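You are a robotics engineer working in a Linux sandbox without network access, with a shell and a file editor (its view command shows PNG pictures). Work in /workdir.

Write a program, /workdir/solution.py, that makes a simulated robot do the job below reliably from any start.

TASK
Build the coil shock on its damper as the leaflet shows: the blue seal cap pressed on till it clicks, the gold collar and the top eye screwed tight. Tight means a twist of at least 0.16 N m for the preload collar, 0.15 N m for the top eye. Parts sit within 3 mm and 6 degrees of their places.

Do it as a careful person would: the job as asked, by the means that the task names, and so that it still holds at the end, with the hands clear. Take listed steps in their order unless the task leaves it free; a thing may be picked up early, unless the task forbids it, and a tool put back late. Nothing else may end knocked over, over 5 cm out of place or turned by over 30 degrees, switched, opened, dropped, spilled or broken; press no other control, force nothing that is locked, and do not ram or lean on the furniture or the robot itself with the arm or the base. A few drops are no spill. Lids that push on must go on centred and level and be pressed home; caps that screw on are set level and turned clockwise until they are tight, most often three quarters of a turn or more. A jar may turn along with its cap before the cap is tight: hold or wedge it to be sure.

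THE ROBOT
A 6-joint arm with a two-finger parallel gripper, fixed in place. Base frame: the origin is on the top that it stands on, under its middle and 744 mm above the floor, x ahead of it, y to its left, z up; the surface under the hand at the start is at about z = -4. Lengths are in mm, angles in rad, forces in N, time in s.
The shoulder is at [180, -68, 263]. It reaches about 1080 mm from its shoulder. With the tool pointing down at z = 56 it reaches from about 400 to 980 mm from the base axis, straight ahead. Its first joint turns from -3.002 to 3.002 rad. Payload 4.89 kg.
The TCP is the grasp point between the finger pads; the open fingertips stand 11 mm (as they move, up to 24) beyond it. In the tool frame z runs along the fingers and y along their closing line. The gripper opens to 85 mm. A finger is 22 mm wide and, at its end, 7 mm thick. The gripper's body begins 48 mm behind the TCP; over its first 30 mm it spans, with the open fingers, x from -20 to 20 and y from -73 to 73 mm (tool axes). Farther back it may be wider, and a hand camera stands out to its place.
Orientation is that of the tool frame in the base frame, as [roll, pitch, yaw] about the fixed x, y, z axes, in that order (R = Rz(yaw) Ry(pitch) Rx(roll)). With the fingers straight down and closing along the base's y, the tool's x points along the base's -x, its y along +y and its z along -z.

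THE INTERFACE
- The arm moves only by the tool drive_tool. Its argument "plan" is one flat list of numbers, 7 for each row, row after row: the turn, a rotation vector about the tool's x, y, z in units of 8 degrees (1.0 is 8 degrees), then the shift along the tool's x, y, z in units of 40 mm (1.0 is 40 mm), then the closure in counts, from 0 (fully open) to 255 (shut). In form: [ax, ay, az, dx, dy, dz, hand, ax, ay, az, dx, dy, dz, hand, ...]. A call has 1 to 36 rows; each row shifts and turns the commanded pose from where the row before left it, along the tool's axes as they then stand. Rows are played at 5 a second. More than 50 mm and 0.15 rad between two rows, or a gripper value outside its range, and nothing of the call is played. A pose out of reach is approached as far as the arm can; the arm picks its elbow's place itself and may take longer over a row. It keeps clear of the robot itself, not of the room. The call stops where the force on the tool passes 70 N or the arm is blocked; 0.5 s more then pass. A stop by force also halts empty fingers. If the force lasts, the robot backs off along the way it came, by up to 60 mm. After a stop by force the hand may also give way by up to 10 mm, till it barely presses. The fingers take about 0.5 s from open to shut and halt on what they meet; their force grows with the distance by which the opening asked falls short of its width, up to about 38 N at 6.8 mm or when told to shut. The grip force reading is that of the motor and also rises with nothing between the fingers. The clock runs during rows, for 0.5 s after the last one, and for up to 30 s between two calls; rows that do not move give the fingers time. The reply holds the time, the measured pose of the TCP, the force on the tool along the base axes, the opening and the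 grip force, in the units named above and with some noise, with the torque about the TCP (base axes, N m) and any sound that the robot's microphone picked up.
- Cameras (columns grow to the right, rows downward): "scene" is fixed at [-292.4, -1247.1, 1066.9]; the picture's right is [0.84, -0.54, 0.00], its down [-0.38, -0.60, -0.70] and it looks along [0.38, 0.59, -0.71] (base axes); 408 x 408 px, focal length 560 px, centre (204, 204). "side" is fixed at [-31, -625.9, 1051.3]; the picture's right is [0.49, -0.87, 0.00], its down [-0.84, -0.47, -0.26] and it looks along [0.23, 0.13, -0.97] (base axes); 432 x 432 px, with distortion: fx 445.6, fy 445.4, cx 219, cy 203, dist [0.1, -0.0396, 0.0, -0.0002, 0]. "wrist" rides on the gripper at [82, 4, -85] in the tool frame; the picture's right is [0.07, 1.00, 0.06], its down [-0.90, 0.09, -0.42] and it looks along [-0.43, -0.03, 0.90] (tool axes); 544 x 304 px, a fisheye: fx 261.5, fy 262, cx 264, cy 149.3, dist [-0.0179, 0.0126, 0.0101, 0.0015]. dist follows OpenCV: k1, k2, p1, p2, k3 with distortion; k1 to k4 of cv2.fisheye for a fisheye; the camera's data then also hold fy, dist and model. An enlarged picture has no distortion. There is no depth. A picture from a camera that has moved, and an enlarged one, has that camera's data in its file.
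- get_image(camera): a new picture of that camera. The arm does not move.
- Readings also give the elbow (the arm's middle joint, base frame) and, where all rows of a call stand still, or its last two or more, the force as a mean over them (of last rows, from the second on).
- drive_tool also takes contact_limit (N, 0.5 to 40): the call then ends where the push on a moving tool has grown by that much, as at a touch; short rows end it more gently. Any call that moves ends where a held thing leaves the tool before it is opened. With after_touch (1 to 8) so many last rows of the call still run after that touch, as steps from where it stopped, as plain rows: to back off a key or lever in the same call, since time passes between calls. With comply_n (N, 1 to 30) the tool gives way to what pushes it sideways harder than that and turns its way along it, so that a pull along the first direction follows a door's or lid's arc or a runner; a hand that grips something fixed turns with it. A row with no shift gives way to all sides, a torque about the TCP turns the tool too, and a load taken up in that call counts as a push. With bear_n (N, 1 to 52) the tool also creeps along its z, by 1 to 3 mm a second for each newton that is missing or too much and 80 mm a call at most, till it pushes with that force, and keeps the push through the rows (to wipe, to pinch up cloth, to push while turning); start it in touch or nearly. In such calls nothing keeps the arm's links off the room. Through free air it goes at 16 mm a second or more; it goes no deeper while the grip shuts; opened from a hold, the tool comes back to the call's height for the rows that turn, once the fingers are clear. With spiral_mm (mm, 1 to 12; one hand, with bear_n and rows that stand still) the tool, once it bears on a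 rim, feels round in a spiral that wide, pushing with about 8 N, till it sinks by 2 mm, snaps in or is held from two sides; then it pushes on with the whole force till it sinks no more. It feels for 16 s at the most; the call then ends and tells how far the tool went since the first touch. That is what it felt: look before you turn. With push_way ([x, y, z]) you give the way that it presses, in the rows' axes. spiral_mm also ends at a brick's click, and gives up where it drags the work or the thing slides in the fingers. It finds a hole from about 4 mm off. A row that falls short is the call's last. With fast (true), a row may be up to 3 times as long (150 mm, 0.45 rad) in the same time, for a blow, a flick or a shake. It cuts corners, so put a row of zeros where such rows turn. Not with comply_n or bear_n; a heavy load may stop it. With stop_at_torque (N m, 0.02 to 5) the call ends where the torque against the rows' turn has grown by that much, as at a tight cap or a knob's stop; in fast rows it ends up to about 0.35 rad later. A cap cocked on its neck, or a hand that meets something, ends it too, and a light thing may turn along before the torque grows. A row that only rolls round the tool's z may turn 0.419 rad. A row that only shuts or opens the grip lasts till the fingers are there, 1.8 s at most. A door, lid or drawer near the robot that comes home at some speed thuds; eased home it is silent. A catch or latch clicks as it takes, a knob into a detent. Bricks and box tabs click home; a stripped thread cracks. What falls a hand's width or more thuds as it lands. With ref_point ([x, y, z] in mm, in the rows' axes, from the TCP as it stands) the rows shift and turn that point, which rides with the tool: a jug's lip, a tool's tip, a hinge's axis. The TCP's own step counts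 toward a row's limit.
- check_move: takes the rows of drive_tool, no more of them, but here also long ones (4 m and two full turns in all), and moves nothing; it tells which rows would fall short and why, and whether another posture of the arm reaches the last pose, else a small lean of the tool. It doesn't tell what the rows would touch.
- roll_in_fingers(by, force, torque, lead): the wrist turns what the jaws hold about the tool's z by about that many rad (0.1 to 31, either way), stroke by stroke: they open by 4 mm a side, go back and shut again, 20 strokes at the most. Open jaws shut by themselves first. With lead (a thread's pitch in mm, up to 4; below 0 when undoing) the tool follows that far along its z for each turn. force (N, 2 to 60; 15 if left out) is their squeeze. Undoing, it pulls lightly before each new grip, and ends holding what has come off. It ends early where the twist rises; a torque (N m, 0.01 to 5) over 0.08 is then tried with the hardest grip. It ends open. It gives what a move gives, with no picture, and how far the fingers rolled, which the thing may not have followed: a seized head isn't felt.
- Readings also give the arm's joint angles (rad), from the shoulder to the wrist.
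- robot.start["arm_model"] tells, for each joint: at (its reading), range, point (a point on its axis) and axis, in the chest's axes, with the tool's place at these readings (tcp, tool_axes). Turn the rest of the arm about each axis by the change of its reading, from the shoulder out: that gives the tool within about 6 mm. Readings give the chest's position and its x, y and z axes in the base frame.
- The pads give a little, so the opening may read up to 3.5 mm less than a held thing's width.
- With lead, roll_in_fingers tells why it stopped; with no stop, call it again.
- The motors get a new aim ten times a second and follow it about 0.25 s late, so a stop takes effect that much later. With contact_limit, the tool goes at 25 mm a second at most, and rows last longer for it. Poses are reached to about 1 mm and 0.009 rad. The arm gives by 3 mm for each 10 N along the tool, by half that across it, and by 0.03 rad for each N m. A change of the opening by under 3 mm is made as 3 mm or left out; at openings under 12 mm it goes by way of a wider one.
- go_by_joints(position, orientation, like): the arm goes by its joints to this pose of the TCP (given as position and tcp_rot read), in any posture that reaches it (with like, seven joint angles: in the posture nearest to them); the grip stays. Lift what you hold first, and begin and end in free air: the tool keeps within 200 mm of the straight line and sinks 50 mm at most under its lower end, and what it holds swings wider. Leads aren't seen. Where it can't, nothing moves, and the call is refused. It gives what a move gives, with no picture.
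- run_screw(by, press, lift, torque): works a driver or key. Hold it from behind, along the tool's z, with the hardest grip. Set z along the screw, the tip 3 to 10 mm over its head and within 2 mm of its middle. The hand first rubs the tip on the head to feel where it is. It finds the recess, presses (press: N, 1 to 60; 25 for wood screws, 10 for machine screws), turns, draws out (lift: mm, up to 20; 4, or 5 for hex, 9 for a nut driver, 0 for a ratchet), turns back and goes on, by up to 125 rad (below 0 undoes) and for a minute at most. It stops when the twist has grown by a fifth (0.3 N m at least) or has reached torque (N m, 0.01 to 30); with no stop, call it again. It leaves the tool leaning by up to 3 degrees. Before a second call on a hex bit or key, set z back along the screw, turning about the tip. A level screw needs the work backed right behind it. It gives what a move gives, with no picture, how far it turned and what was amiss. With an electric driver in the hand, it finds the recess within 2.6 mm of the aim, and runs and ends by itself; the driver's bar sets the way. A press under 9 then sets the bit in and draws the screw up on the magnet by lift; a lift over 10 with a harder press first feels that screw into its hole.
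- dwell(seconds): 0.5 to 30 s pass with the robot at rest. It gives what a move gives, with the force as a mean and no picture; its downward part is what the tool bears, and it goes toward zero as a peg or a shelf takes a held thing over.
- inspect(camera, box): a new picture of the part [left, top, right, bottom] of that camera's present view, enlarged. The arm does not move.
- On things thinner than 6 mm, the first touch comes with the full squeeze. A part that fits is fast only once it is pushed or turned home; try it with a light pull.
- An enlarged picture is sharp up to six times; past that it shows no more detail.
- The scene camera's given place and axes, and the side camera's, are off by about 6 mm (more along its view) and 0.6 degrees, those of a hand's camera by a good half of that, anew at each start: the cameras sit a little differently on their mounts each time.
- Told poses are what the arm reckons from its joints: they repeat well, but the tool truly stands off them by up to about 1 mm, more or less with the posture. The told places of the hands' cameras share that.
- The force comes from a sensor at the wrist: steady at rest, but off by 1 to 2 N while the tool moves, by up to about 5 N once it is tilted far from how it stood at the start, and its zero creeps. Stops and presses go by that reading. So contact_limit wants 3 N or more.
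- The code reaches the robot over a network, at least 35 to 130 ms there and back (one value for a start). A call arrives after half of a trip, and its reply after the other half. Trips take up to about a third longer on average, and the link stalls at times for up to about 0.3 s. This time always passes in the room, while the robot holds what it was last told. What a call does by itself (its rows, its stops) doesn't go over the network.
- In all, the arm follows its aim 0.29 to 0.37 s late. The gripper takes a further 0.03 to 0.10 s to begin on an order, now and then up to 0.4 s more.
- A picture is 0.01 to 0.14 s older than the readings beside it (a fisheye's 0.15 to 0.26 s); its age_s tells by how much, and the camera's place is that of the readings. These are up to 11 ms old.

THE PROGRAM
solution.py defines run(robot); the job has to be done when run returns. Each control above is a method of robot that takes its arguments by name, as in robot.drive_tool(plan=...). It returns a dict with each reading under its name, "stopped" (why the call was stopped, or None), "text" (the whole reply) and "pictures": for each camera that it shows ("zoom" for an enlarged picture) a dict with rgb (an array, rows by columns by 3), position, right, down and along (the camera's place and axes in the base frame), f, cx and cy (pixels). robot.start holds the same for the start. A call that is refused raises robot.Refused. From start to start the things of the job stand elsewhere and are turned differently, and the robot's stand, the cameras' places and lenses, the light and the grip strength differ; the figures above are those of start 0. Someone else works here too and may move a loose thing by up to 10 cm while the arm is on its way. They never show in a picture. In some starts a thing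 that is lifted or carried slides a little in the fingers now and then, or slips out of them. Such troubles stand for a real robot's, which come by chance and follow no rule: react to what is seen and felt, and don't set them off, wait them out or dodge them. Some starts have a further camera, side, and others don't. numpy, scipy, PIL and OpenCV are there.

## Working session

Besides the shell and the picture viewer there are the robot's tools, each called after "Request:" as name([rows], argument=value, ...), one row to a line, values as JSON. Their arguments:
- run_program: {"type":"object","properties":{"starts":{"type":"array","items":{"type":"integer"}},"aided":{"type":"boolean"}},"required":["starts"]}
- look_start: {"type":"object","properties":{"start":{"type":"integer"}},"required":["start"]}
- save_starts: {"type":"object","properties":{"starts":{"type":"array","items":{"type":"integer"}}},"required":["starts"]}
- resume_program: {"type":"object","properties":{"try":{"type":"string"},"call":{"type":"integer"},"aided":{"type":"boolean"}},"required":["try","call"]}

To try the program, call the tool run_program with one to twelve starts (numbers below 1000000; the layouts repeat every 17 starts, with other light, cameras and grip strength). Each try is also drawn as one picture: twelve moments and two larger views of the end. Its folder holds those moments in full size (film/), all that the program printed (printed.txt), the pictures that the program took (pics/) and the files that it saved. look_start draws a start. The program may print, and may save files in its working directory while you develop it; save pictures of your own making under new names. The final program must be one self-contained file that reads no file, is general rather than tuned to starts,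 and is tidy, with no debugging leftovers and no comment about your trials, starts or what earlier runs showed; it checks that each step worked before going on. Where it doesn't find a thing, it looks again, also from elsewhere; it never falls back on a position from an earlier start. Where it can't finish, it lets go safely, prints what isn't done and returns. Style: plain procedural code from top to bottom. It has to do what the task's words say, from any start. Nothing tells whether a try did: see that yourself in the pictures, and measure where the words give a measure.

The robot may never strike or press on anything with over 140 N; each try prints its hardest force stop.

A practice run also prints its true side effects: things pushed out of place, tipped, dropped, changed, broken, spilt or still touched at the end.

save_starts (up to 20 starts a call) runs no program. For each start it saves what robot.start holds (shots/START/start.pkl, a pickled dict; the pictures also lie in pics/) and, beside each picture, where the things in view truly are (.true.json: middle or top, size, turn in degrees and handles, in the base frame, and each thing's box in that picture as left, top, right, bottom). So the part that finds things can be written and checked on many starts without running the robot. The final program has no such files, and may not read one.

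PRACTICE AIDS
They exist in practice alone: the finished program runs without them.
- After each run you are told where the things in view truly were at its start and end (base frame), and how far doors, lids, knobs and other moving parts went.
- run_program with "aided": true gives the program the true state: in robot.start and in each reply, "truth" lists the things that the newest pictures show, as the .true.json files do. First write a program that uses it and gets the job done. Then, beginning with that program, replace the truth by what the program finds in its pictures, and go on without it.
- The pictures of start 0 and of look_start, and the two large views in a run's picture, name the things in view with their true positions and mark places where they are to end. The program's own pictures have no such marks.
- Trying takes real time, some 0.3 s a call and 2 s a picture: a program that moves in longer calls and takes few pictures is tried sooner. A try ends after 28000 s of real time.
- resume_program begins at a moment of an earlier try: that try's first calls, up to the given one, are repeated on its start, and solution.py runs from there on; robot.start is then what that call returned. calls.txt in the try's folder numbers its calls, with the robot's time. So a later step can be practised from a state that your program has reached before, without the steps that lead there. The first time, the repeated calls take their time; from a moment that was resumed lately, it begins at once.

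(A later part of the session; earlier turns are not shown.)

```bash
cd /workdir && cat dev/p0_head.py dev/p1_arm.py
```

```text
"""Builds the coil shock on its damper, part by part, in the leaflet's order.

Lengths are in mm, angles in rad, forces in N. Sizes of the work are nominal
and are multiplied by the scale that is measured on the damper.
"""
from itertools import product
from types import SimpleNamespace

import cv2
import numpy as np
from scipy.ndimage import uniform_filter1d
from scipy.spatial.transform import Rotation

UP = np.array([0.0, 0.0, 1.0])
FLIP = np.diag([1.0, -1.0, -1.0])
DEG = np.pi / 180
ROD_TOP, HEAD_TOP, BOARD, EYE_WIDTH = 185.0, 109.5, 9.0, 14.9
OPEN_BY, HOVER = 13.0, 50.0
LEAFLET_WIDTH, WALL_BEHIND = 420.0, 210.0
PLATE_LOW, PLATE_HIGH = np.array([-125, -240, -1000]), np.array([155, 120, 100])
MAST = [-82, -178, 45, 1000]
AREAS = [((-330, -120, 120, 330), (-120, 110)), ((440, 220, 0, -220, -440), (-260, -20, 200))]
SOFT, ON_DAMPER = ["unseen", "stand", "clutter", "pegs"], ["stack", "rod"]


class Stuck(Exception):
    """A step that cannot be done as things stand."""


# ---------------------------------------------------------------- geometry

def unit(v):
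    return v / np.linalg.norm(v, axis=-1, keepdims=True)


def wrap(angle):
    return (angle + np.pi) % (2 * np.pi) - np.pi


def turn(rotvec):
    return Rotation.from_rotvec(rotvec).as_matrix()


def level(heading):
    return np.array([np.cos(heading), np.sin(heading), 0.0])


def hand_axes(heading, lean):
    """Tool axes with the fingers leaning from straight down toward the heading, camera on top."""
    x = np.cos(lean) * level(heading) + np.sin(lean) * UP
    z = np.sin(lean) * level(heading) - np.cos(lean) * UP
    return np.stack([x, np.cross(z, x), z], 1)


# ---------------------------------------------------------------- the work

def lathe(*tubes):
    """A shape of tubes round its z axis, each as (bore radius, lower radius, upper radius, from z, to z)."""
    return SimpleNamespace(pieces=[(tubes, np.zeros(3), np.eye(3))] if tubes else [], coil=None, lines=[])


def coil_shape():
    shape = lathe()
    shape.coil = (20.85, 2.8, [-3.5, -2.66, 2.66, 3.5], [-37.5, -33.0, 33.0, 37.5])
    return shape


def eye_shape():
    shape = lathe((4.4, 10.2, 10.2, -23.1, -12.3))
    shape.pieces.append(([(5.95, 12.25, 12.25, -7.1, 7.1), (4.5, 5.95, 5.95, -7.45, 7.45)],
                         np.zeros(3), turn([0, np.pi / 2, 0])))
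    return shape


def describe(name, colour, shape, radius, ends, hold, leans, rest, ledges, reversible=False):
    """ends: lowest and highest z. hold: radius and z at which the pads take it. leans: the hand's leans
    against its axis in degrees, best first. rest: height of its origin on the finished shock.
    ledges: heights on the damper at which its lower end may catch. proud: how far above its rest it
    sits till it is screwed or pressed home. squeeze: by how much the fingers are shut past its width."""
    return SimpleNamespace(name=name, colour=colour, shape=shape, radius=radius, ends=ends, hold=hold,
                           leans=np.array(leans) * DEG, rest=rest, ledges=ledges, reversible=reversible,
                           size=np.hypot(radius, ends[0]), proud=0.0, pitch=0.0, squeeze=9.0)


# Ranges of hue in degrees, saturation and brightness.
STEEL, BLACK = [(-60, 300), (0, 0.3), (0.2, 1)], [(-60, 300), (0, 1), (0, 0.27)]
RED, ORANGE = [(-25, 15), (0.35, 1), (0.12, 1)], [(8, 32), (0.65, 1), (0.25, 1)]
YELLOW, BLUE = [(30, 65), (0.5, 1), (0.25, 1)], [(195, 260), (0.2, 1), (0.1, 1)]
GREEN = [(70, 195), (0.1, 1), (0.1, 1)]

DEEP, SHALLOW = (54, 47, 40, 34), (22, 12, 32, 54, 44, 0)
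PARTS = [
    describe("preload collar", YELLOW, lathe((15.04, 24.45, 24.45, -5.4, 5.4)),
             24.7, (-5.4, 5.4), (24.5, 0), (58, 63), 72.7, [102], True),
    describe("thrust washer", STEEL, lathe((14.27, 23.6, 23.6, -1, 1)),
             23.8, (-1, 1), (23, 0), DEEP, 79.1, [102], True),
    describe("spring seat", STEEL, lathe((14.3, 23.75, 23.75, -4.4, -1.5), (14.3, 17, 17, -1.5, 4.4)),
             23.8, (-4.4, 4.4), (16.5, 1.7), DEEP, 84.5, [102]),
    describe("seal cap", BLUE, lathe((11.1, 13.7, 13.7, -4.95, 1.5), (5.4, 13.7, 13.7, 1.5, 4.95)),
             13.9, (-4.95, 4.95), (13.4, 0.5), DEEP, 108.3, [185, 157]),
    describe("bump washer", STEEL, lathe((5.6, 12.15, 12.15, -1, 1)),
             12.4, (-1, 1), (12, 0), DEEP, 114.3, [185, 163.6], True),
    describe("bump stop", ORANGE,
             lathe((5.26, 12.6, 12.8, -8.9, -3.5), (5.26, 12.8, 11, -3.5, 1), (5.26, 11.55, 10.45, 1, 8.9)),
             13, (-8.9, 8.9), (12.5, 0), DEEP, 124.3, [185, 163.6]),
    describe("dust sleeve", BLACK, lathe((14.7, 16.9, 16.9, -30.7, 30.7)),
             17, (-30.7, 30.7), (16.5, 15), SHALLOW, 119.3, [132, 113.5], True),
    describe("coil spring", YELLOW, coil_shape(),
             24, (-40.4, 40.4), (23.5, 20), SHALLOW, 123.3, [150], True),
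    describe("spring retainer", STEEL, lathe((13, 17, 17, -4.4, 0.8), (4.48, 23.6, 23.6, 0.8, 4.4)),
             23.8, (-4.4, 4.4), (23, 2.6), SHALLOW, 163.3, [185]),
    describe("rebound ring", RED, lathe((4.28, 13.66, 13.66, -4.4, 4.4)),
             13.9, (-4.4, 4.4), (13.6, 0.5), SHALLOW, 172.3, [185], True),
    describe("top eye", BLACK, eye_shape(),
             12.4, (-23.1, 12.3), (12.3, 0), (60, 70, 50, 80, 90, 100), 199.8, []),
]
COLLAR, THRUST_WASHER, SEAT, CAP, BUMP_WASHER, BUMP_STOP, SLEEVE, SPRING, RETAINER, RING, EYE = PARTS
# tight is the twist in N m that a part has to withstand: what is asked for, and a margin for the sensor.
COLLAR.proud, COLLAR.pitch, COLLAR.tight = 7.8, 1.5, 0.31
EYE.proud, EYE.pitch, EYE.tight = 5.0, 1.25, 0.24
CAP.proud, BUMP_STOP.squeeze = 3.0, 3.5

TIP_TUBES = [(0, 3.95, 3.02, 183.3, ROD_TOP), (0, 3.95, 3.95, 163.6, 183.3)]
ROD_TIP = lathe(*TIP_TUBES)
DAMPER = lathe(*TIP_TUBES, (0, 4.95, 4.95, HEAD_TOP, 163.6), (0, 10.95, 9.85, 107.8, HEAD_TOP),
               (0, 10.95, 10.95, 103.6, 107.8), (0, 13.9, 12.55, 101.4, 103.6), (0, 13.9, 13.9, 74, 101.4))


# ---------------------------------------------------------------- the arm and the room it needs

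def read_arm(start):
    """Link lengths and offsets of the arm, from its model."""
    model = start["arm_model"]
    at = np.array(model["point"]) + start["chest position"]
    axis = np.array(model["axis"])
    tcp = np.array(model["tcp"]) + start["chest position"]
    side = (at - at[0]) @ axis[1]
    flat = at - np.outer(side, axis[1])
    return SimpleNamespace(
        base=at[0], side=side[5], elbow_side=side[3],
        upper=np.linalg.norm(flat[3] - flat[1]), fore=np.linalg.norm(flat[4] - flat[3]),
        wrist=(at[5] - at[6]) @ axis[5], tool=(tcp - at[5]) @ axis[6])


def inward(job, point):
    """Heading from a point toward the arm's base."""
    way = job.arm.base - point
    return np.arctan2(way[1], way[0])


def arm_balls(arm, p, R):
    """Balls (x, y, z, radius) that cover the links at a tool pose, and a margin that is below zero out of reach."""
    centre = p - arm.tool * R[:, 2]
    out = centre - arm.base
    swing = np.arctan2(out[1], out[0]) - np.arcsin(min(arm.side / np.hypot(*out[:2]), 1))
    hinge = level(swing + np.pi / 2)
    across = np.cross(hinge, R[:, 2]) + 1e-9
    knuckle = centre + arm.wrist * unit(across)
    span = knuckle - arm.side * hinge - arm.base
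    reach = np.linalg.norm(span)
    roll = np.arccos(np.clip(unit(across) @ R[:, 0], -1, 1))
    margin = min(np.hypot(*out[:2]) - arm.side - 60, reach - 140, arm.upper + arm.fore - 12 - reach,
                 100 * (np.linalg.norm(across) - 0.25), 100 * (2.95 - roll))
    bend = np.arccos(np.clip((arm.upper ** 2 + reach ** 2 - arm.fore ** 2) / (2 * arm.upper * reach), -1, 1))
    elbow = arm.base + turn(-bend * hinge) @ span * arm.upper / reach + arm.elbow_side * hinge
    end = arm.base + span + arm.elbow_side * hinge
    links = [(elbow, end, 56, 10), (end - 10 * hinge, knuckle, 72, 5), (knuckle, centre, 56, 3),
             (centre - 15 * R[:, 2], p - 140 * R[:, 2], 48, 4)]
    return np.vstack([np.linspace([*a, r], [*b, r], n) for a, b, r, n in links]), 20 * margin


def tip_reach(gap):
    """How far the fingertips stand beyond the TCP: the fingers swing on links."""
    return np.sqrt(57.0 ** 2 - (gap / 2 - 5.5) ** 2) - 32.7


def hand_balls(job, gap):
    """Balls (x, y, z, radius) in the tool frame that cover fingers, body and camera."""
    tip, half = tip_reach(gap), gap / 2
    balls = [[0, 0, z, 40] for z in (-95, -120)]
    for s in (-1, 1):
        balls += [[x, s * (half + y * (7 + back / 5)), tip - back, 0]
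                  for x in (-11, -4, 4, 11) for y in (0, 1) for back in (0, 7, 15, 25, 37)]
        for x in (-8, 8):
            balls += list(np.linspace([x, s * (half + 10), tip - 50, 11], [x, s * (54 + gap / 12), -68, 13], 3))
        balls += [[0, s * 18, -68, 22], [0, s * 45, -90, 20]]
    camera = job.mount["position"] - 14 * job.mount["along"]
    return np.vstack([balls, [*camera, 24], np.linspace([*camera, 14], [35, 0, -125, 14], 4)])


def from_plate(points):
    """Distances of points from the plate that carries the arm and its camera mast."""
    return np.linalg.norm(points - np.clip(points, PLATE_LOW, PLATE_HIGH), axis=-1)


def distances(job, balls, skip=()):
    """Least distance of the balls from each post (x, y, radius, top), the arm's plate, and the leaflet or wall."""
    x, y, z, radius = balls.T
    posts = np.array([MAST] + [post for name, group in job.posts.items() if name not in skip for post in group])
    aside, above = np.hypot(x - posts[:, :1], y - posts[:, 1:2]) - posts[:, 2:3], z - posts[:, 3:]
    apart = list(np.hypot(np.maximum(aside, 0), np.maximum(above, 0)) + np.minimum(np.maximum(aside, above), 0))
    apart.append(from_plate(balls[:, :3]) - 10)
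    if job.leaflet:
        foot, back = job.leaflet
        ahead, height = (foot - balls[:, :2]) @ back, z - job.table
        beside = np.abs((foot - balls[:, :2]) @ [-back[1], back[0]]) - LEAFLET_WIDTH / 2
        sheet = np.maximum.reduce([0.87 * ahead + 0.5 * height, beside, height - 275])
        apart.append(np.minimum(sheet, ahead + WALL_BEHIND) - 12)
    return (np.array(apart) - radius).min(1)


def clearance(job, balls, skip=()):
    return distances(job, balls, skip).min()


def rooms(job, p, R, gap, skip=()):
    """Distance of the arm, the hand and its load at a pose from each obstacle, the table and the end of its reach."""
    links, margin = arm_balls(job.arm, p, R)
    hand = np.vstack([hand_balls(job, gap), *job.load])
    hand[:, :3] = p + hand[:, :3] @ R.T
    balls = np.vstack([links + [0, 0, 0, job.berth], hand])
    bulky = balls[:len(balls) - len(job.load)]
    bulky = bulky[bulky[:, 3] > 0]
    return np.r_[distances(job, balls, skip), (bulky[:, 2] - bulky[:, 3]).min() - job.table - 12, margin]


def room(job, p, R, gap, skip=()):
    """Clearance at a pose; below zero where the arm cannot stand."""
    return rooms(job, p, R, gap, skip).min()


# ---------------------------------------------------------------- moving

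def note(job, reply):
    job.reply = reply
    job.p = np.array(reply["position"], float)
    job.R = Rotation.from_euler("xyz", reply["tcp_rot"]).as_matrix()
    job.gap = reply["finger_gap"]
    job.clicked |= any(sound in str(reply.get("heard")) for sound in ("snap", "click"))
    return reply


def hand_heading(job):
    return np.arctan2(job.R[0, 1], -job.R[1, 1])


def below_hand(job):
    return (job.p + 20 * job.R[:, 2]) * [1, 1, 0] + (job.table + 10) * UP


def plan_through(job, poses):
    """The flat list of rows that leads from the present pose through the poses."""
    plan, p0, R0 = [], job.p, job.R
    for p, R in poses:
        plan += [*Rotation.from_matrix(R0.T @ R).as_rotvec() / (8 * DEG), *(p - p0) @ R0 / 40, job.closure]
        p0, R0 = p, R
    return [float(v) for v in plan]


def play(job, poses, **options):
    """Drives through the poses; true if the tool was not stopped on the way."""
    for i in range(0, len(poses), 36):
        reply = note(job, job.robot.drive_tool(plan=plan_through(job, poses[i:i + 36]), **options))
        if job.load and "left the tool" in str(reply["stopped"]):
            name = PARTS[len(job.done)].name
            job.load, job.places[name] = [], below_hand(job)
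            raise Stuck(f"the {name} left the fingers")
        if "blocked" in str(reply["stopped"]):
            job.berth = min(job.berth + 12, 36)
        if reply["stopped"] or "out of reach" in reply["text"]:
            return False
    return True


def line(p0, p1, R, step):
    count = max(1, int(np.ceil(np.linalg.norm(p1 - p0) / step)))
    return [(p, R) for p in np.linspace(p0, p1, count + 1)[1:]]


def to_polar(job, p, R):
    """Bearing and distance from the base, height, and heading, roll and lean against that bearing."""
    out = p - job.arm.base
    bearing = np.arctan2(out[1], out[0])
    heading, roll, lean = Rotation.from_matrix(R @ FLIP).as_euler("ZXY")
    return np.array([bearing, np.hypot(*out[:2]), p[2], wrap(heading - bearing - np.pi), roll, -lean])


def from_polar(job, polar):
    bearing, distance, z, heading, roll, lean = polar
    p = job.arm.base * [1, 1, 0] + distance * level(bearing) + z * UP
    R = Rotation.from_euler("ZXY", [heading + bearing + np.pi, roll, -lean]).as_matrix()
    return p, R @ FLIP


def sweep(job, stations):
    """Poses, one row apart, through stations in polar form."""
    poses = []
    for a, b in zip(stations, stations[1:]):
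        d = b - a
        length = np.linalg.norm([d[0] * max(a[1], b[1]), d[1], d[2]])
        angle = np.linalg.norm([d[0] + d[3], d[4], d[5]])
        count = int(np.ceil(max(length / 35, angle / 0.115) - 0.01))
        poses += [from_polar(job, polar) for polar in np.linspace(a, b, count + 1)[1:]]
    return poses


def shortfall(job, poses):
    """What the robot says keeps it from following the poses; empty if nothing does."""
    picks = np.unique(np.linspace(0, len(poses) - 1, 36).round().astype(int))
    try:
        return job.robot.check_move(plan=plan_through(job, [poses[i] for i in picks])).get("would fall short", "")
    except job.robot.Refused as refusal:
        return str(refusal)


def find_route(job, p, R, then=()):
    """A free way to a pose, from which the poses `then` are in reach too; None if there is none."""
    a, b = to_polar(job, job.p, job.R), to_polar(job, p, R)
    need = np.minimum(15, np.minimum(rooms(job, job.p, job.R, job.gap), rooms(job, p, R, job.gap)) - 2)
    routes = [[a, b]]
    for height in job.table + np.array([130, 240, 330]):
        over = [np.r_[s[:2], max(s[2], height), s[3:]] for s in (a, b)]
        routes += [[a, *over, b], [a, np.r_[b[0], a[1:]], over[1], b], [a, over[0], np.r_[a[0], over[1][1:]], over[1], b]]
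    for lift, height in ((60, 250), (120, 260), (0, 260), (120, 340), (220, 340)):
        top = job.table + height
        over = [np.r_[s[:2], max(s[2], min(s[2] + lift, top)), s[3:]] for s in (a, b)]
        hubs = [np.r_[s[0], 580, top, s[3], 0, np.clip(s[5], 0, 0.35)] for s in (a, b)]
        routes += [[a, over[0], *hubs, over[1], b], [a, over[0], hubs[1], over[1], b]]
    for stations in routes:
        poses = sweep(job, stations) or [(p, R)]
        if all((rooms(job, *pose, job.gap) >= need).all() for pose in poses):
            trouble = shortfall(job, poses + list(then))
            if not trouble:
                return poses
            if "no clear posture" in trouble:
                break
    return None


def go_to(job, p, R, then=(), skip=()):
    """Travels to a pose that is clear of all but the posts in `skip`; false, with nothing moved, if it cannot.

    It goes slowly and by feel till the leaflet, and with it the wall, has been found.
    """
    route = room(job, p, R, job.gap, skip) > 0 and find_route(job, p, R, then)
    if route and not play(job, route + route[-1:], **({} if job.leaflet else {"contact_limit": 15})):
        raise Stuck("the arm was stopped on its way")
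    return bool(route)


def set_gap(job, gap):
    job.closure = float(np.clip(255 - 3.0 * gap, 0, 255))
    play(job, [(job.p, job.R)] * 2)


def shift(job, by, step=20, **options):
    """Moves the tool straight by a vector; true if it went all the way."""
    return play(job, line(job.p, job.p + by, job.R, step), **options)


def rise(job, height):
    """Goes straight up till the tool is at least a height above the table."""
    if job.p[2] < job.table + height:
        shift(job, (job.table + height - job.p[2]) * UP, 30)


def open_wide(job):
    """Opens the fingers fully, above the tallest of the loose parts."""
    if job.gap < 83:
        rise(job, 130)
        set_gap(job, 85)


def trim(job, point, target, R):
    """Brings a point of the tool frame onto a target by short steps, as the joints stick a little."""
    for attempt in range(6):
        miss = target - job.p - job.R @ point
        twist = Rotation.from_matrix(R @ job.R.T).as_rotvec()
        if np.hypot(*miss[:2]) < 0.25 + 0.05 * attempt and abs(miss[2]) < 0.8 and np.linalg.norm(twist) < 0.012:
            return
        gain = 1.0 if np.linalg.norm(miss) > 1.5 else 0.6
        twist *= np.linalg.norm(twist) > 0.008
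        count = int(max(np.linalg.norm(miss) / 20, np.linalg.norm(twist) / 0.1)) + 1
        axes = [turn(twist * k / count) @ job.R for k in range(1, count + 1)]
        poses = [(target - miss + gain * miss * (k + 1) / count - A @ point, A) for k, A in enumerate(axes)]
        if not play(job, poses + poses[-1:]):
            raise Stuck("the hand was stopped while lining up")


def feel(job):
    """Mean force and torque on the tool at rest."""
    reply = note(job, job.robot.dwell(seconds=0.5))
    return np.array(reply["force"]), np.array(reply["torque"])
```

```bash
cd /workdir && cat dev/p5_z_search.py dev/p6_pick.py
```

```text
# ---------------------------------------------------------------- finding the loose parts

def share_map(pics, masks, places):
    """For each place, the share of the pictures that show it in which it falls on the mask."""
    total = np.zeros(places.shape[:2] + (2,))
    for pic, mask in zip(pics, masks):
        p, R, gap = pic["hand"]
        tips = project(pic, p + np.array([[13, y, tip_reach(gap) + 3] for y in (-50, 50)]) @ R.T)
        layers = np.float32(np.dstack([mask, np.ones_like(mask)]))
        layers[max(int(tips[:, 1].min()), 0):] = 0
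        rays = pic["position"] - places
        seen = from_plate(places + rays * (PLATE_HIGH[2] - places[..., 2:]) / rays[..., 2:]) > 15
        total += sample(pic, layers, places) * seen[..., None]
    return total[..., 0] / np.maximum(total[..., 1], 1)


def not_bare(job, pic):
    """Which pixels show something other than the table or a board."""
    return standing_out(job, pic) | coloured(pic["rgb"], GREEN) | coloured(pic["rgb"], BLACK)


def likely_places(job, part, pics):
    """Places where wide pictures show something of a part's colour and size, the likeliest first."""
    places = grid(on_damper(job, max(part.ends[1], 16)), 620, 3)
    own = share_map(pics, [coloured(pic["rgb"], part.colour) & standing_out(job, pic) for pic in pics], places)
    taken = share_map(pics, [not_bare(job, pic) for pic in pics], places)
    r = np.linalg.norm(grid(np.zeros(3), 60, 3)[1:, 1:], axis=2) / job.scale
    outer, bore = (16 if part is EYE else part.radius), (14 if part in (COLLAR, THRUST_WASHER, SEAT) else 0)
    body = (r >= bore) & (r < outer)
    margin = (r < bore - 3) | (r > part.size + 3) & (r < part.size + 10)
    score = cv2.filter2D(own, -1, body / body.sum()) - cv2.filter2D(own + taken, -1, margin / margin.sum()) / 2
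    peaks = (score == cv2.dilate(score, np.ones((13, 13)))) & (score > 0.05)
    return places[peaks][np.argsort(-score[peaks])]


def mark_clutter(job, pics):
    """Notes what else lies on the table, so that the hand keeps above it."""
    places = grid(on_damper(job, 30), 720, 6)
    taken = cv2.blur(share_map(pics, [not_bare(job, pic) for pic in pics], places), (7, 7))[::5, ::5] > 0.35
    job.posts["clutter"] = [[x, y, 25, job.table + 70] for x, y, _ in places[::5, ::5][taken]
                            if clearance(job, np.array([[x, y, job.table, 0]]), ["unseen"]) > 50]


def examine(job, part, near):
    """Looks closely at a place, from more sides while in doubt, and notes which loose part lies there.

    Gives the fit, with its picture, if that is the part wanted.
    """
    loose, pics = PARTS[len(job.done):], []
    merits = np.zeros(len(loose))
    known = job.places.get(part.name)
    for view in (1, 2, 3):
        pic = look(job, near, job.scale * part.size + 22, 190 + part.ends[1], 28 * DEG, pics, [part.name])
        if pic is None:
            return None
        pics.append(pic)
        winner, found = part, recognise(job, part, pic, near)
        if not (found.merit > 0.68 and known is not None and np.linalg.norm(found.centre - known) < 8):
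            fits = [found if other is part else recognise(job, other, pic, near) for other in loose]
            merits += [other.merit for other in fits]
            winner, found = loose[merits.argmax()], fits[merits.argmax()]
            if found.merit < 0.55:
                return None
            near = found.centre
            if found.merit < (0.8 if view == 1 else 0.68) or (merits > merits.max() - 0.08).sum() > 1 and view < 3:
                continue
        mark(job, winner, found.centre, found.axes)
        found.picture = pic
        return found if winner is part else None
    return None


def search(job, part, pics):
    """Examines the likeliest free places that wide pictures show for a part, till it is found."""
    free = [place for place in likely_places(job, part, pics)
            if clearance(job, np.array([[*place[:2], job.table, 0]]), SOFT) > 0]
    for place in free[:5]:
        found = examine(job, part, place)
        if found:
            return found
    return None


def wide_pictures(job, centre, alongs, acrosses):
    """Pictures of the table in rows that run along the leaflet's foot."""
    rise(job, 150)
    across = np.r_[job.leaflet[1], 0]
    places = [centre * [1, 1, 0] + (job.table + 15) * UP + a * np.cross(UP, across) + b * across
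              for i, a in enumerate(alongs) for b in acrosses[::(-1) ** i]]
    return [pic for pic in (look(job, place, 175, 400, 12 * DEG) for place in places) if pic]


def survey(job):
    """Finds all parts, the tall ones first, and what else is in the hand's way."""
    pics = []
    for area in AREAS:
        pics += wide_pictures(job, job.damper, *area)
        for part in (SPRING, SLEEVE, CAP, RETAINER, BUMP_WASHER, SEAT, THRUST_WASHER, COLLAR, RING, EYE, BUMP_STOP):
            if SPRING.name in job.places and SLEEVE.name in job.places:
                job.posts["unseen"] = [[0, 0, 2000, job.table + 55]]
            if part.name not in job.places:
                search(job, part, pics)
        if len(job.places) == len(PARTS):
            break
    mark_clutter(job, pics)
    del job.posts["unseen"]


def find_part(job, part):
    """A fresh fit of a part: where it was last, else round there, else anywhere on the table."""
    near = job.places.get(part.name)
    found = near is not None and examine(job, part, near)
    for centre, area in [(near, ((-60, 60), (0,)))] * (near is not None) + [(job.damper, area) for area in AREAS]:
        if not found:
            job.places.pop(part.name, None)
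            job.posts.pop(part.name, None)
            found = search(job, part, wide_pictures(job, centre, *area))
    if not found:
        raise Stuck(f"the {part.name} was not found")
    return found

# ---------------------------------------------------------------- picking up

def pad_point(down, gap, depth):
    """The point midway across the pads, in the tool frame, that is `depth` above their lowest corner."""
    lean = np.arctan2(abs(down[0]), down[2]) + 1e-6
    sin, cos = np.sin(lean), np.cos(lean)
    ahead = (min(depth * cos / sin, (22 - depth * sin) / cos) - min(depth * sin / cos, 14)) / 2
    x = -11 + depth * sin + ahead * cos
    return np.array([x if down[0] <= 0 else -x, 0, tip_reach(gap) - depth * cos + ahead * sin])


def grip_pose(job, part, found, spin, lean):
    """Tool pose and width for taking a loose part, with the hand spun and leaned against its axis."""
    R = found.axes @ hand_axes(spin, lean)
    width = 2 * job.scale * part.hold[0]
    target = found.centre + job.scale * part.hold[1] * found.axes[:, 2]
    if abs(found.axes[2, 2]) > 0.7:
        down = -np.sign(found.axes[2, 2]) * found.axes[:, 2]
        under = -1.5 if part is SEAT else part.ends[0]
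        free = job.scale * (part.hold[1] - under)
        if part is not SEAT:
            free = max(free, target[2] - job.table - BOARD - 2 - width * abs(R[2, 1]) / 2)
    else:
        down = -UP
        free = job.scale * part.radius
        if part is EYE and abs(np.sin(spin)) < 0.5:
            free = job.scale * 7.1
        elif part is EYE:
            width = job.scale * EYE_WIDTH
    free -= (OPEN_BY / 2 + 7) * abs(R[2, 1]) / (np.hypot(*R[:2, 1]) + 1e-6)
    depth = np.clip(free - 0.8, 1.8, 4.0 if part.ends[1] < 2 else 6.0 if part.ends[1] < 6 else 11.0)
    return target - R @ pad_point(down @ R, width, depth), R, width


def lowest_fingertip(p, R, gap):
    return min((p + R @ [x, y, tip_reach(gap)])[2] for x in (-11, 11) for y in (-gap / 2 - 7, gap / 2 + 7))


def along_pads(R):
    """The steepest way up that runs along the faces of the pads."""
    return unit(UP - R[2, 1] * R[:, 1])


def working_leans(part, found):
    """Leans against a loose part's axis with which the hand can both take it and put it on the damper."""
    return part.leans if found.axes[2, 2] > 0.7 or part is EYE else np.array([57, 65, 50, 75, 85]) * DEG


def grip_choices(job, part, found, leans, skip):
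    """Ways to take a loose part that leave room for the hand, best first, as (its axes, spin, lean)."""
    choices = []
    for axes in [found.axes] + [found.axes @ FLIP] * bool(part.reversible and found.axes[2, 2] <= 0.7):
        seen = SimpleNamespace(centre=found.centre, axes=axes)
        spins = np.arange(4) * np.pi / 2 if part is EYE else np.arctan2(axes[2, 1], axes[2, 0]) + np.arange(24) * np.pi / 12
        for (rank, lean), spin in product(enumerate(leans), spins):
            p, R, width = grip_pose(job, part, seen, spin, lean)
            if R[2, 2] > -0.3 or abs(R[2, 1]) > 0.72 or lowest_fingertip(p, R, width) < job.table - 2.5:
                continue
            space = min(room(job, p + lift * along_pads(R), R, gap, [part.name, *skip])
                        for lift, gap in ((0, width), (0, width + OPEN_BY), (HOVER, width + OPEN_BY)))
            if space > 1.5:
                cost = 0.6 * rank + 12 / min(space, 15) + 0.4 * abs(to_polar(job, p, R)[3]) + 12 * abs(R[2, 1])
                choices.append((cost + sum(3 * (R[:, 1] @ way) ** 4 for way in job.missed), axes, spin, lean))
    return [choice[1:] for choice in sorted(choices, key=lambda choice: choice[0])]


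def hover(job, part, found, leans):
    """Brings the hand over a loose part, wide open if there is room; gives the choice of grip, or None if there is none."""
    for skip in ([part.name], [part.name, *SOFT]):
        for axes, spin, lean in grip_choices(job, part, found, leans, skip):
            p, R, width = grip_pose(job, part, SimpleNamespace(centre=found.centre, axes=axes), spin, lean)
            over = p + HOVER * along_pads(R)
            roomy = all(room(job, over, R, gap, skip) > 6 for gap in np.linspace(85, width + OPEN_BY, 4))
            gap = 85 if roomy else width + OPEN_BY
            if abs(gap - job.gap) > 3:
                set_gap(job, gap)
            if go_to(job, over, R, [(p - 3 * UP, R)], skip):
                return axes, spin, lean
    return None


def lower_end(job, part, held):
    return held.centre + job.scale * part.ends[0] * held.axes[:, 2]


def set_load(job, part, held):
    points = held.centre + job.scale * np.outer(np.linspace(*part.ends, 3), held.axes[:, 2])
    job.load = [[*point, job.scale * part.radius] for point in points]


def weigh(job):
    """Lifts by two short steps; gives the mean downward pull on the tool."""
    pull = 0.0
    for step in (3.5, 2):
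        shift(job, step * UP, 2)
        pull -= feel(job)[0][2] / 2
    return pull


def rock_loose(job, part, held):
    """Takes a deeper grip on a part, levers it off its peg over each side of its foot, and leaves it just above the peg."""
    p, R = job.taken_at
    foot, width = p + R @ lower_end(job, part, held), job.gap
    play(job, line(job.p, p, R, 1.5))
    set_gap(job, width + OPEN_BY)
    shift(job, -4 * along_pads(R), 1, contact_limit=4)
    set_gap(job, width - part.squeeze)
    p, foot = job.p, (foot - job.p) @ job.R
    for side in (1, -1):
        pivot = job.p + job.R @ (foot + [0, side * 0.75 * job.scale * part.radius, 0])
        rolls = [turn(side * a * DEG * np.cross(UP, R[:, 1])) for a in np.linspace(1.5, 10.5, 7)]
        play(job, [(pivot + roll @ (job.p - pivot), roll @ job.R) for roll in rolls])
    play(job, line(job.p, p + 4 * UP, R, 1))


def pick_up(job, part, seen, leans):
    """Takes a loose part; gives its centre and axes in the tool frame, or None if there is no room for the hand."""
    choice = hover(job, part, seen, leans)
    if not choice:
        return None
    axes, spin, lean = choice
    pic = picture(job, seen.centre, job.scale * part.size + 10)
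    near = locate([pic], part.shape, [(seen.centre, axes)], job.scale, 5, [2, 2, 2, 0, 0, 0, 0])
    if near.score < 0.3 or np.linalg.norm(near.centre - seen.centre) > 8:
        job.missed.append(job.R[:, 1])
        raise Stuck(f"the {part.name} is not where it was")
    sway = 0.05 if axes[2, 2] < 0.999 else 0
    both = fit([seen.picture, pic], part.shape, near.centre, axes, job.scale, [2, 2, 2, sway, sway, sway, 0])
    found = fit([pic], part.shape, both.centre, both.axes, job.scale, [2, 2, 0, 0, 0, 0, 0], blur=6)
    p, R, width = grip_pose(job, part, found, spin, lean)

    # A finger may land on a board or peg beside the part: after each miss a shallower grip will do.
    away, slack = along_pads(R), min(2 + 3 * len(job.missed), np.clip(0.7 * part.ends[1], 2, 8.5))
    job.missed.append(R[:, 1])
    set_gap(job, width + OPEN_BY)
    trim(job, np.zeros(3), p + HOVER * away, R)
    if not shift(job, (slack + 4 - HOVER) * away, 5, contact_limit=6):
        raise Stuck(f"the fingers met something above the {part.name}")
    empty = -feel(job)[0][2] / 2
    trim(job, np.zeros(3), p + (slack + 2) * away, R)
    empty -= feel(job)[0][2] / 2
    if not any(shift(job, (p - job.p) @ away * away, 1, contact_limit=4) or job.p[2] < p[2] + slack for _ in range(2)):
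        raise Stuck(f"the fingers met something beside the {part.name}")
    set_gap(job, width - part.squeeze)
    if not width - 6 < job.gap < width + 3:
        raise Stuck(f"the fingers missed the {part.name}")
    job.missed.pop()

    held = SimpleNamespace(centre=(found.centre - job.p) @ job.R * [1, 0, 1], axes=job.R.T @ found.axes)
    job.taken_at = job.p, job.R
    set_load(job, part, held)
    if part.ends[1] < 6 and found.centre[2] + job.scale * part.ends[0] > job.table + BOARD + 2.5:
        if weigh(job) - empty > 2.1:
            rock_loose(job, part, held)
            job.load = []
            raise Stuck(f"the {part.name} sat fast on its peg")
        job.posts["pegs"].append([*found.centre[:2], 0.8 * job.scale * part.radius, found.centre[2] + 2])
    del job.posts[part.name]
    shift(job, HOVER * UP, 10)
    return held


def set_down(job, poses):
    """Lowers the held part to the first of the tool poses that can be reached, and lets it go there."""
    for p, R in poses:
        if go_to(job, p + HOVER * UP, R, [(p, R)], job.posts):
            if shift(job, (15 - HOVER) * UP, 4, contact_limit=5):
                shift(job, -14 * UP, 1, contact_limit=4)
            job.load = []
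            set_gap(job, job.gap + OPEN_BY)
            return shift(job, HOVER * along_pads(R))
    raise Stuck("there is no way to set the part down")


def open_places(job, part):
    """Places where a part has room to lie, best first: where the fitted parts were, and round the damper."""
    places = [np.r_[job.places[fitted.name][:2], job.table] for fitted in job.done]
    places += [job.damper + reach * level(a * DEG) for reach in (150, 210) for a in range(0, 360, 20)]
    spaces = np.array([clearance(job, np.array([[*place, job.scale * part.size]])) for place in places])
    return [places[i] for i in np.argsort(-np.minimum(spaces, 45), kind="stable") if spaces[i] > 15]


def lay_aside(job, part, height, R, first=()):
    """Sets the held part down in an open place, or at one of the poses `first`, with the tool at a height."""
    poses = [(np.r_[place[:2], height], R) for place in open_places(job, part)]
    set_down(job, [*first, *(pose for pose in poses if room(job, *pose, job.gap + OPEN_BY) > 2)])
    job.places[part.name], job.maybe_on = below_hand(job), False


def move_clear(job, part, seen):
    """Takes a hemmed-in part from above and sets it down in the open, turned so that the hand can take it as it must."""
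    leans = np.arccos(np.clip(seen.axes[2, 2], -1, 1)) + np.array([0, 15, -15, 30, -30, 45]) * DEG
    held = pick_up(job, part, seen, np.outer(leans, [1, -1]).ravel())
    if not held:
        raise Stuck(f"there is no room to take the {part.name}")

    def poses():
        for place, angle in product(open_places(job, part), (60, -60, 120, -120, 180, 0)):
            R = turn(angle * DEG * UP) @ job.taken_at[1]
            lying = SimpleNamespace(centre=place + depth_below(job, part, R @ held.axes) * UP, axes=R @ held.axes)
            p = lying.centre - R @ held.centre
            if room(job, p, R, job.gap + OPEN_BY) > 2 and grip_choices(job, part, lying, working_leans(part, lying)[:3], []):
                yield p, R

    set_down(job, poses())


def upside_down(part):
    """The description of a part as it is when it lies on its top."""
    tubes = [(bore, high, low, -z1, -z0) for bore, low, high, z0, z1 in part.shape.pieces[0][0]]
    _, radius, _, z0, z1 = max(tubes, key=lambda tube: tube[1])
    return SimpleNamespace(**{**vars(part), "shape": lathe(*tubes), "hold": (radius - 0.4, (z0 + z1) / 2),
                              "leans": np.array([-42, -36, -30]) * DEG})


def turn_over(job, part, held):
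    """Stands a part that was taken with the hand leaning back on its rim with the hand leaning ahead, so that it tips."""
    taken = job.taken_at[0] + job.taken_at[1] @ held.centre
    places = [taken + job.scale * part.ends[0] * UP] + open_places(job, part)
    poses = []
    for place, lean, heading in product(places, (78, 72, 66), sorted(range(-150, 151, 30), key=abs)):
        R = hand_axes(inward(job, place) + heading * DEG, lean * DEG)
        poses.append((place + depth_below(job, part, R @ held.axes) * UP - R @ held.centre, R))
    set_down(job, (pose for pose in poses if room(job, *pose, job.gap + OPEN_BY, ["pegs"]) > 2))


def fetch(job, part):
    """Takes a loose part so that it can go onto the damper; first turns it over or moves it clear where it needs that."""
    for _ in range(5):
        open_wide(job)
        seen, lying = find_part(job, part), part
        if seen.axes[2, 2] < -0.7 and part is not EYE:
            seen.axes, lying = seen.axes @ FLIP, upside_down(part)
        held = pick_up(job, lying, seen, working_leans(lying, seen))
        if held and lying is part:
            return held
        if held:
            turn_over(job, lying, held)
        else:
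            move_clear(job, lying, seen)
        job.places[part.name] = below_hand(job)
    raise Stuck(f"the {part.name} does not lie so that it can be taken")
```

```bash
cd /workdir && cat dev/p7_build.py
```

```text
# ---------------------------------------------------------------- building

def upright(held, heading):
    """Tool axes that hold a part's axis upright."""
    axis = held.axes[:, 2]
    R = hand_axes(heading, np.arctan2(axis[0], -axis[2]))
    return turn(np.cross(R @ axis, UP)) @ R


def headings_from(job, first):
    """Headings toward the damper, beginning at an angle in degrees from the one toward the arm's base."""
    return inward(job, job.damper) + np.array(sorted(range(-120, 121, 15), key=lambda a: abs(a - first))) * DEG


def roomiest_side(job, point, height, lean, gap):
    """The angle for `headings_from` at which the longest free clockwise swing round the damper begins."""
    sides, runs = range(-105, 76, 15), [0]
    for side in sides:
        R = hand_axes(inward(job, job.damper) + side * DEG, lean)
        runs.append(runs[-1] + 1 if room(job, on_damper(job, height) - R @ point, R, gap, ON_DAMPER) > 8 else 0)
    return sides[np.argmax(runs[1:])]


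def height_of(job, point):
    """Nominal height on the damper of a point of the tool frame."""
    return (job.p + job.R @ point - job.damper)[2] / job.scale


def off_axis(job, point):
    """Distance from the damper's axis of a point of the tool frame."""
    return np.linalg.norm((job.p + job.R @ point - job.damper)[:2])


def carry_to_rod(job, part, held, side):
    """Brings a held part upright to just short of the rod's tip, where the camera sees the tip past it."""
    radius, length = job.scale * part.radius, job.scale * np.ptp(part.ends)
    for heading in headings_from(job, side):
        R = upright(held, heading)
        end = on_damper(job, part.rest) - R @ held.centre
        job.load = []
        free = room(job, end, R, job.gap + OPEN_BY, ON_DAMPER) > 8
        set_load(job, part, held)
        camera = R @ (job.mount["position"] - held.centre)
        shadow = (radius - camera @ level(heading)) * (length + 25) / (camera[2] - job.scale * part.ends[1])
        beside = on_damper(job, ROD_TOP) + 14 * UP - (radius + max(18, 7 + shadow)) * level(heading)
        if free and go_to(job, beside - R @ lower_end(job, part, held), R, [(end, R)], ["rod"]):
            return
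    raise Stuck(f"there is no way to the damper with the {part.name}")


def sink(job, point, height, step, limit=3):
    """Lowers a point of the tool frame to a nominal height; false if the tool touched something first."""
    drop = (height_of(job, point) - height) * job.scale
    return drop < 0 or shift(job, -drop * UP, step, contact_limit=limit)


def bear_down(job, force, poses, **options):
    """Drives through the poses while pushing down with a force; true if the tool was not stopped."""
    return play(job, poses, bear_n=force, push_way=(-UP @ job.R).tolist(), **options)


def lower_onto_rod(job, part, held):
    """Threads a held part onto the rod and lowers it over each ledge; true if it has got to its seat or thread."""
    R, end = upright(held, hand_heading(job)), lower_end(job, part, held)
    seat = part.rest + part.ends[0] + part.proud
    job.maybe_on = True
    trim(job, end, on_damper(job, min(ROD_TOP + 8, height_of(job, end) + 2)), R)
    for ledge in (*part.ledges, seat + 2):
        if height_of(job, end) > ledge + 2 and sink(job, end, ledge + 4, 4, 5):
            trim(job, end, on_damper(job, ledge + 2.5), R)
        for spiral, near_enough in ((0, 1.5), (2, 4), (3, 4.5), (None, 4.5)):
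            if sink(job, end, ledge - 4 - part.proud / 2, 0.6) or height_of(job, end) < seat + near_enough:
                break
            if spiral is None:
                return False
            if spiral:
                bear_down(job, 2 * spiral, [(job.p, job.R)] * 2, spiral_mm=spiral)
            if off_axis(job, end) > 4.5:
                return False
    return True


def land_eye(job, held):
    """Lowers the held eye onto the rod's tip, and feels round its first aim till the tip is in its bore; true if so."""
    heading, end = hand_heading(job), lower_end(job, EYE, held)
    R, seat = upright(held, heading), EYE.rest + EYE.ends[0] + EYE.proud

    def land(offset):
        shift(job, max(0, ROD_TOP + 3 - height_of(job, end)) * UP, 1)
        trim(job, end, on_damper(job, ROD_TOP + 3) + offset, R)
        for _ in range(2):
            if height_of(job, end) > seat + 1.5:
                sink(job, end, seat - 4.5, 0.6)
        return height_of(job, end) - seat

    job.maybe_on = True
    trim(job, end, on_damper(job, ROD_TOP + 8), R)
    offsets, heights = [0] + [1.5 * level(heading + a * DEG) for a in (0, 180, 60, 240, 120, 300)], []
    for offset in offsets:
        heights.append(land(offset))
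        if heights[-1] < max(2, max(heights) - 2):
            return True
    return land(offsets[np.argmin(heights)]) < 3.5


def let_go(job):
    """Opens the fingers and draws the hand back from the damper."""
    job.load = []
    set_gap(job, job.gap + OPEN_BY)
    shift(job, 10 * UP - 70 * job.R[:, 2])


def swing(job, angle):
    """Poses that turn the hand round the damper's axis by an angle, or by as much of it as there is room for."""
    poses = []
    for a in np.linspace(0, angle, int(abs(angle) / (0.088 if angle < 0 else 0.12)) + 2)[1:]:
        spin = turn(a * UP)
        pose = job.damper + spin @ (job.p - job.damper), spin @ job.R
        if room(job, *pose, job.gap, ON_DAMPER) < 6:
            break
        poses.append(pose)
    while poses and shortfall(job, poses):
        del poses[-2:]
    return poses


def twist_felt(job):
    """The torque on the hand round the damper's axis, in N m."""
    force, torque = feel(job)
    return (torque + np.cross(job.p - job.damper, force) / 1000)[2]


def twist(job, angle, limit, idle):
    """Turns the gripped part clockwise; false if the torque grew by a limit on the way.

    The stand is loose, so the hand bears down a little and gives way to the sides. The torque reading of a
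    leaning hand drifts as it goes round: that turns in short stretches, and after each the torque is compared
    with those in `idle`, which gathers (heading, torque) from stroke to stroke.
    """
    poses, give = swing(job, -angle), np.zeros(2)
    rows = 36 if job.R[2, 2] < -0.99 else int(limit / 0.08)
    for i in range(0, len(poses), rows):
        if not bear_down(job, 6, [(np.r_[p[:2] + give, job.p[2]], R) for p, R in poses[i:i + rows]], stop_at_torque=limit):
            return False
        torque, heading, push = twist_felt(job), hand_heading(job), job.reply["force"][:2]
        give += 0.1 * (push - np.clip(push, -4, 4))
        usual = [earlier for at, earlier in idle if abs(wrap(at - heading)) < 8 * DEG]
        idle.append((heading, torque))
        if usual and torque > np.median(usual) + 0.8 * limit:
            return False
    return True


def put_on(job, part, held):
    """Puts a held part on the damper. One with a thread is started on it; the eye has to stand a light pull."""
    sides = np.array([0, -45, 45, -15])
    if part.pitch:
        sides += roomiest_side(job, held.centre, part.rest, np.arccos(-held.axes[2, 2]), job.gap + OPEN_BY)
    for side in np.minimum(sides, 90):
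        carry_to_rod(job, part, held, side)
        held = sight_held(job, part, held)
        if not sight_rod(job):
            follow_damper(job)
            continue
        if land_eye(job, held) if part is EYE else lower_onto_rod(job, part, held):
            if part.pitch:
                twist(job, 1.2 * np.pi, 0.5, [])
            if part is not EYE or not shift(job, 5 * UP, 0.3, contact_limit=4):
                return let_go(job)
        depth = (ROD_TOP + 15 - height_of(job, lower_end(job, part, held))) * job.scale
        if not shift(job, depth * UP, 2, contact_limit=6):
            return let_go(job)
    raise Stuck(f"the {part.name} does not go onto the damper")


def reach_in(job, point, height, lean, headings):
    """Brings a point of the tool frame onto the damper's axis, with a finger either side of it."""
    for heading in headings:
        R = hand_axes(heading, lean)
        p = on_damper(job, height) - R @ point
        before = p + 10 * UP - 80 * R[:, 2]
        if room(job, p, R, job.gap, ON_DAMPER) > 8 and go_to(job, before, R, [(p, R)], ON_DAMPER):
            if not shift(job, p - job.p, 5, contact_limit=6):
                raise Stuck("the fingers met something at the damper")
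            return trim(job, point, on_damper(job, height), R)
    raise Stuck("there is no room for the hand at the damper")


def press_home(job, part, seen, forces):
    """Presses on top of a part with a fingertip each side of the rod, harder and harder till it clicks."""
    gap = job.scale * 2 * part.shape.pieces[0][0][-1][0] + 3
    corner, top = np.array([-11, 0, tip_reach(gap)]), seen.height + part.ends[1]
    set_gap(job, gap + 16)
    reach_in(job, corner, top + 12, (40 if top > HEAD_TOP else 54) * DEG, headings_from(job, 0))
    set_gap(job, gap)
    sink(job, corner, top - 4, 1)
    for force in forces:
        bear_down(job, force, [(job.p, job.R)] * 4)
        if job.clicked:
            break
    shift(job, 20 * UP, 5)
    let_go(job)


def wring(job, part, width):
    """Grips and turns by small steps till the part resists, then opens; gives the twist that it withstood.

    That is told by the torque that goes as the fingers open, as the reading is steady only at rest.
    """
    opening, zero = job.gap, twist_felt(job)
    set_gap(job, width - 10)
    for step in range(20):
        play(job, swing(job, -1.5 * DEG))
        loaded = twist_felt(job)
        if loaded - zero > part.tight + 0.06 or step > 2 and loaded - zero < 0.08:
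            break
    set_gap(job, opening)
    return loaded - twist_felt(job)


def screw_tight(job, part, seen):
    """Screws a part that sits on its thread down till it is tight: the collar from the side, the eye from above."""
    width, lean = 2 * job.scale * part.hold[0], part.leans[0]
    opening, height = width + OPEN_BY, seen.height
    headings = headings_from(job, roomiest_side(job, np.array([-7, 0, 14]), part.rest, lean, opening))
    stroke = 1.3 * np.pi
    if part is EYE:
        across, first = np.arctan2(seen.axes[1, 1], seen.axes[0, 1]), inward(job, job.damper) - 40 * DEG
        headings, stroke = [first + (across - first) % np.pi], np.pi
        width, lean = job.scale * EYE_WIDTH, 0
    point = pad_point(-UP @ hand_axes(0, lean), width, 6.5)
    set_gap(job, opening)
    reach_in(job, point, height, lean, headings)
    resists, idle = False, []
    for _ in range(40):
        if part is COLLAR and not resists:
            play(job, swing(job, 105 * DEG - wrap(hand_heading(job) - inward(job, job.damper))))
            height = sight_collar(job, height)
        trim(job, point, on_damper(job, height), hand_axes(hand_heading(job), lean))
        set_gap(job, width - 10)
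        if not width - 6 < job.gap < width + 5:
            raise Stuck(f"the fingers missed the {part.name} on the damper")
        begun = hand_heading(job)
        resists = not twist(job, stroke, part.tight - 0.03, idle)
        set_gap(job, opening)
        if resists and all(wring(job, part, width) > part.tight for _ in range(2)):
            return let_go(job)
        turned = (begun - hand_heading(job) + 0.1) % (2 * np.pi) - 0.1
        height = max(part.rest, height - part.pitch * turned / (2 * np.pi))
        if part is EYE and wrap(hand_heading(job) - first) < 0:
            play(job, swing(job, stroke))
    raise Stuck(f"the {part.name} does not get tight")


def seated(seen, height):
    return bool(seen) and seen.height < height + 2.2 and seen.axes[2, 2] > np.cos(4.5 * DEG)


def grip_on_damper(job, part, height, radius, depth, headings):
    """Grips a part on the damper, with the pads reaching `depth` below a height; gives that point in the tool frame."""
    width, lean = 2 * job.scale * radius, max(part.leans[0], (32 if height > 140 else 50) * DEG)
    point = pad_point(-UP @ hand_axes(0, lean), width, depth)
    set_gap(job, width + OPEN_BY + 6)
    reach_in(job, point, height, lean, headings)
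    set_gap(job, width - part.squeeze)
    if not width - 6 < job.gap < width + 3:
        raise Stuck(f"the fingers missed the {part.name} on the damper")
    return point


def along_tilt(job, seen):
    """Headings toward the damper, first those most nearly along the way in which a part on it leans."""
    return sorted(headings_from(job, 0), key=lambda heading: -round(abs(level(heading) @ seen.axes[:, 2]), 2))


def take_off(job, part, seen):
    """Lifts a part that has caught high on the damper off the rod again, and lays it on the table."""
    grip_on_damper(job, part, seen.height + part.hold[1], part.radius - 0.3, 13, along_tilt(job, seen))
    held = SimpleNamespace(centre=(seen.centre - job.p) @ job.R * [1, 0, 1], axes=job.R.T @ seen.axes)
    set_load(job, part, held)
    under = job.R @ held.centre - depth_below(job, part, seen.axes) * UP
    for height in (height_of(job, under @ job.R) + 25, ROD_TOP + 30):
        if not shift(job, on_damper(job, height) - under - job.p, 2, contact_limit=8):
            raise Stuck(f"the {part.name} does not come off the damper")
    lay_aside(job, part, job.table - under[2], job.R)


def lower_again(job, part, seen, side):
    """Takes hold of a part that sits high on the damper, and lowers it to its seat."""
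    depth = np.clip(part.ends[1] / 2, 3, 11)
    point = grip_on_damper(job, part, seen.height + part.hold[1], part.hold[0], depth, headings_from(job, side))
    held = SimpleNamespace(centre=point - job.scale * part.hold[1] * UP @ job.R, axes=job.R.T)
    set_load(job, part, held)
    lower_onto_rod(job, part, held)
    let_go(job)


def centre_spring(job, seen):
    """Squeezes the spring onto the rod's axis, so that a retainer that rests askew on its top coil drops into it."""
    grip_on_damper(job, SPRING, SPRING.rest + 10, SPRING.hold[0], 11, along_tilt(job, seen)[::-1])
    shift(job, -0.8 * np.sign(job.R[:, 1] @ seen.axes[:, 2]) * job.R[:, 1], 0.2)
    let_go(job)


def settle(job, part, seen):
    """Brings a part that sits high or askew on the damper down to its seat or thread; gives its new fit."""
    for attempt in range(4):
        if not seen or part is EYE or seated(seen, part.rest + part.proud) or part is CAP and seen.height < part.rest + 6:
            break
        if seen.height > part.rest + part.proud + 12:
            take_off(job, part, seen)
            raise Stuck(f"the {part.name} had caught on the damper")
        if part is RETAINER and attempt < 2:
            centre_spring(job, seen)
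        elif attempt % 2 or part.pitch or part.ends[1] > 10:
            lower_again(job, part, seen, (0, 60, -45, -15)[attempt])
        else:
            press_home(job, part, seen, [6 + 3 * attempt])
        seen = sight_on_damper(job, part)
    if not seen:
        raise Stuck(f"the {part.name} is not on the damper")
    return seen


def fasten(job, part, seen):
    """Screws or presses home a part that is on the damper, where it needs that, and checks where it sits."""
    if part.pitch:
        screw_tight(job, part, seen)
        seen = sight_on_damper(job, part)
    elif part is CAP:
        press_home(job, part, seen, (12, 20, 28, 36, 44, 52))
        if not job.clicked:
            raise Stuck("the seal cap did not click")
        seen = sight_on_damper(job, part)
    if not seated(seen, part.rest + 0.5):
        raise Stuck(f"the {part.name} is not on its seat")


def install(job, part):
    """Fetches a part, unless it is on the damper already, puts it on and fastens it."""
    seen = job.maybe_on and sight_on_damper(job, part)
    if not seen:
        job.maybe_on = False
        put_on(job, part, fetch(job, part))
        seen = sight_on_damper(job, part)
    fasten(job, part, settle(job, part, seen))
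    job.done.append(part)
    mark_damper(job, job.damper)


def free_hand(job):
    """Leaves the hand empty and in the open after a step has failed."""
    at_damper = off_axis(job, np.zeros(3)) < 35
    if job.load and not (at_damper and height_of(job, job.load[0][:3]) < ROD_TOP - 3):
        p, R = job.taken_at
        return lay_aside(job, PARTS[len(job.done)], p[2] - BOARD, R, [job.taken_at])
    if at_damper:
        let_go(job)
    elif job.reply["grasp_force"] > 3:
        set_gap(job, job.gap + OPEN_BY)
    shift(job, HOVER * UP)


def persist(job, attempts, step, *arguments):
    """Does a step; where it fails, frees the hand and starts it over. True if it got done."""
    for attempt in range(attempts + 1):
        try:
            if attempt > 0:
                free_hand(job)
            if attempt < attempts:
                step(job, *arguments)
                return True
        except (Stuck, job.robot.Refused) as trouble:
            print(f"Trouble: {trouble}.")
    return False


def run(robot):
    job = SimpleNamespace(robot=robot, arm=read_arm(robot.start), closure=0.0, load=[], done=[], clicked=False, berth=0,
                          table=-4.0, scale=1.1, damper=np.zeros(3), leaflet=None, places={}, posts={"pegs": []})
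    note(job, robot.start)
    job.mount = job.told_mount = carried(robot.start["pictures"]["wrist"], -job.R.T @ job.p, job.R.T)
    if persist(job, 3, find_damper) and persist(job, 5, survey):
        for part in PARTS:
            job.missed, job.maybe_on, job.clicked, job.berth = [], False, False, 0
            if not persist(job, 12, install, part):
                break
    left = [part.name for part in PARTS[len(job.done):]]
    print(f"Not fitted: {', '.join(left)}." if left else "The coil shock is built.")
    persist(job, 1, rise, 300)
```

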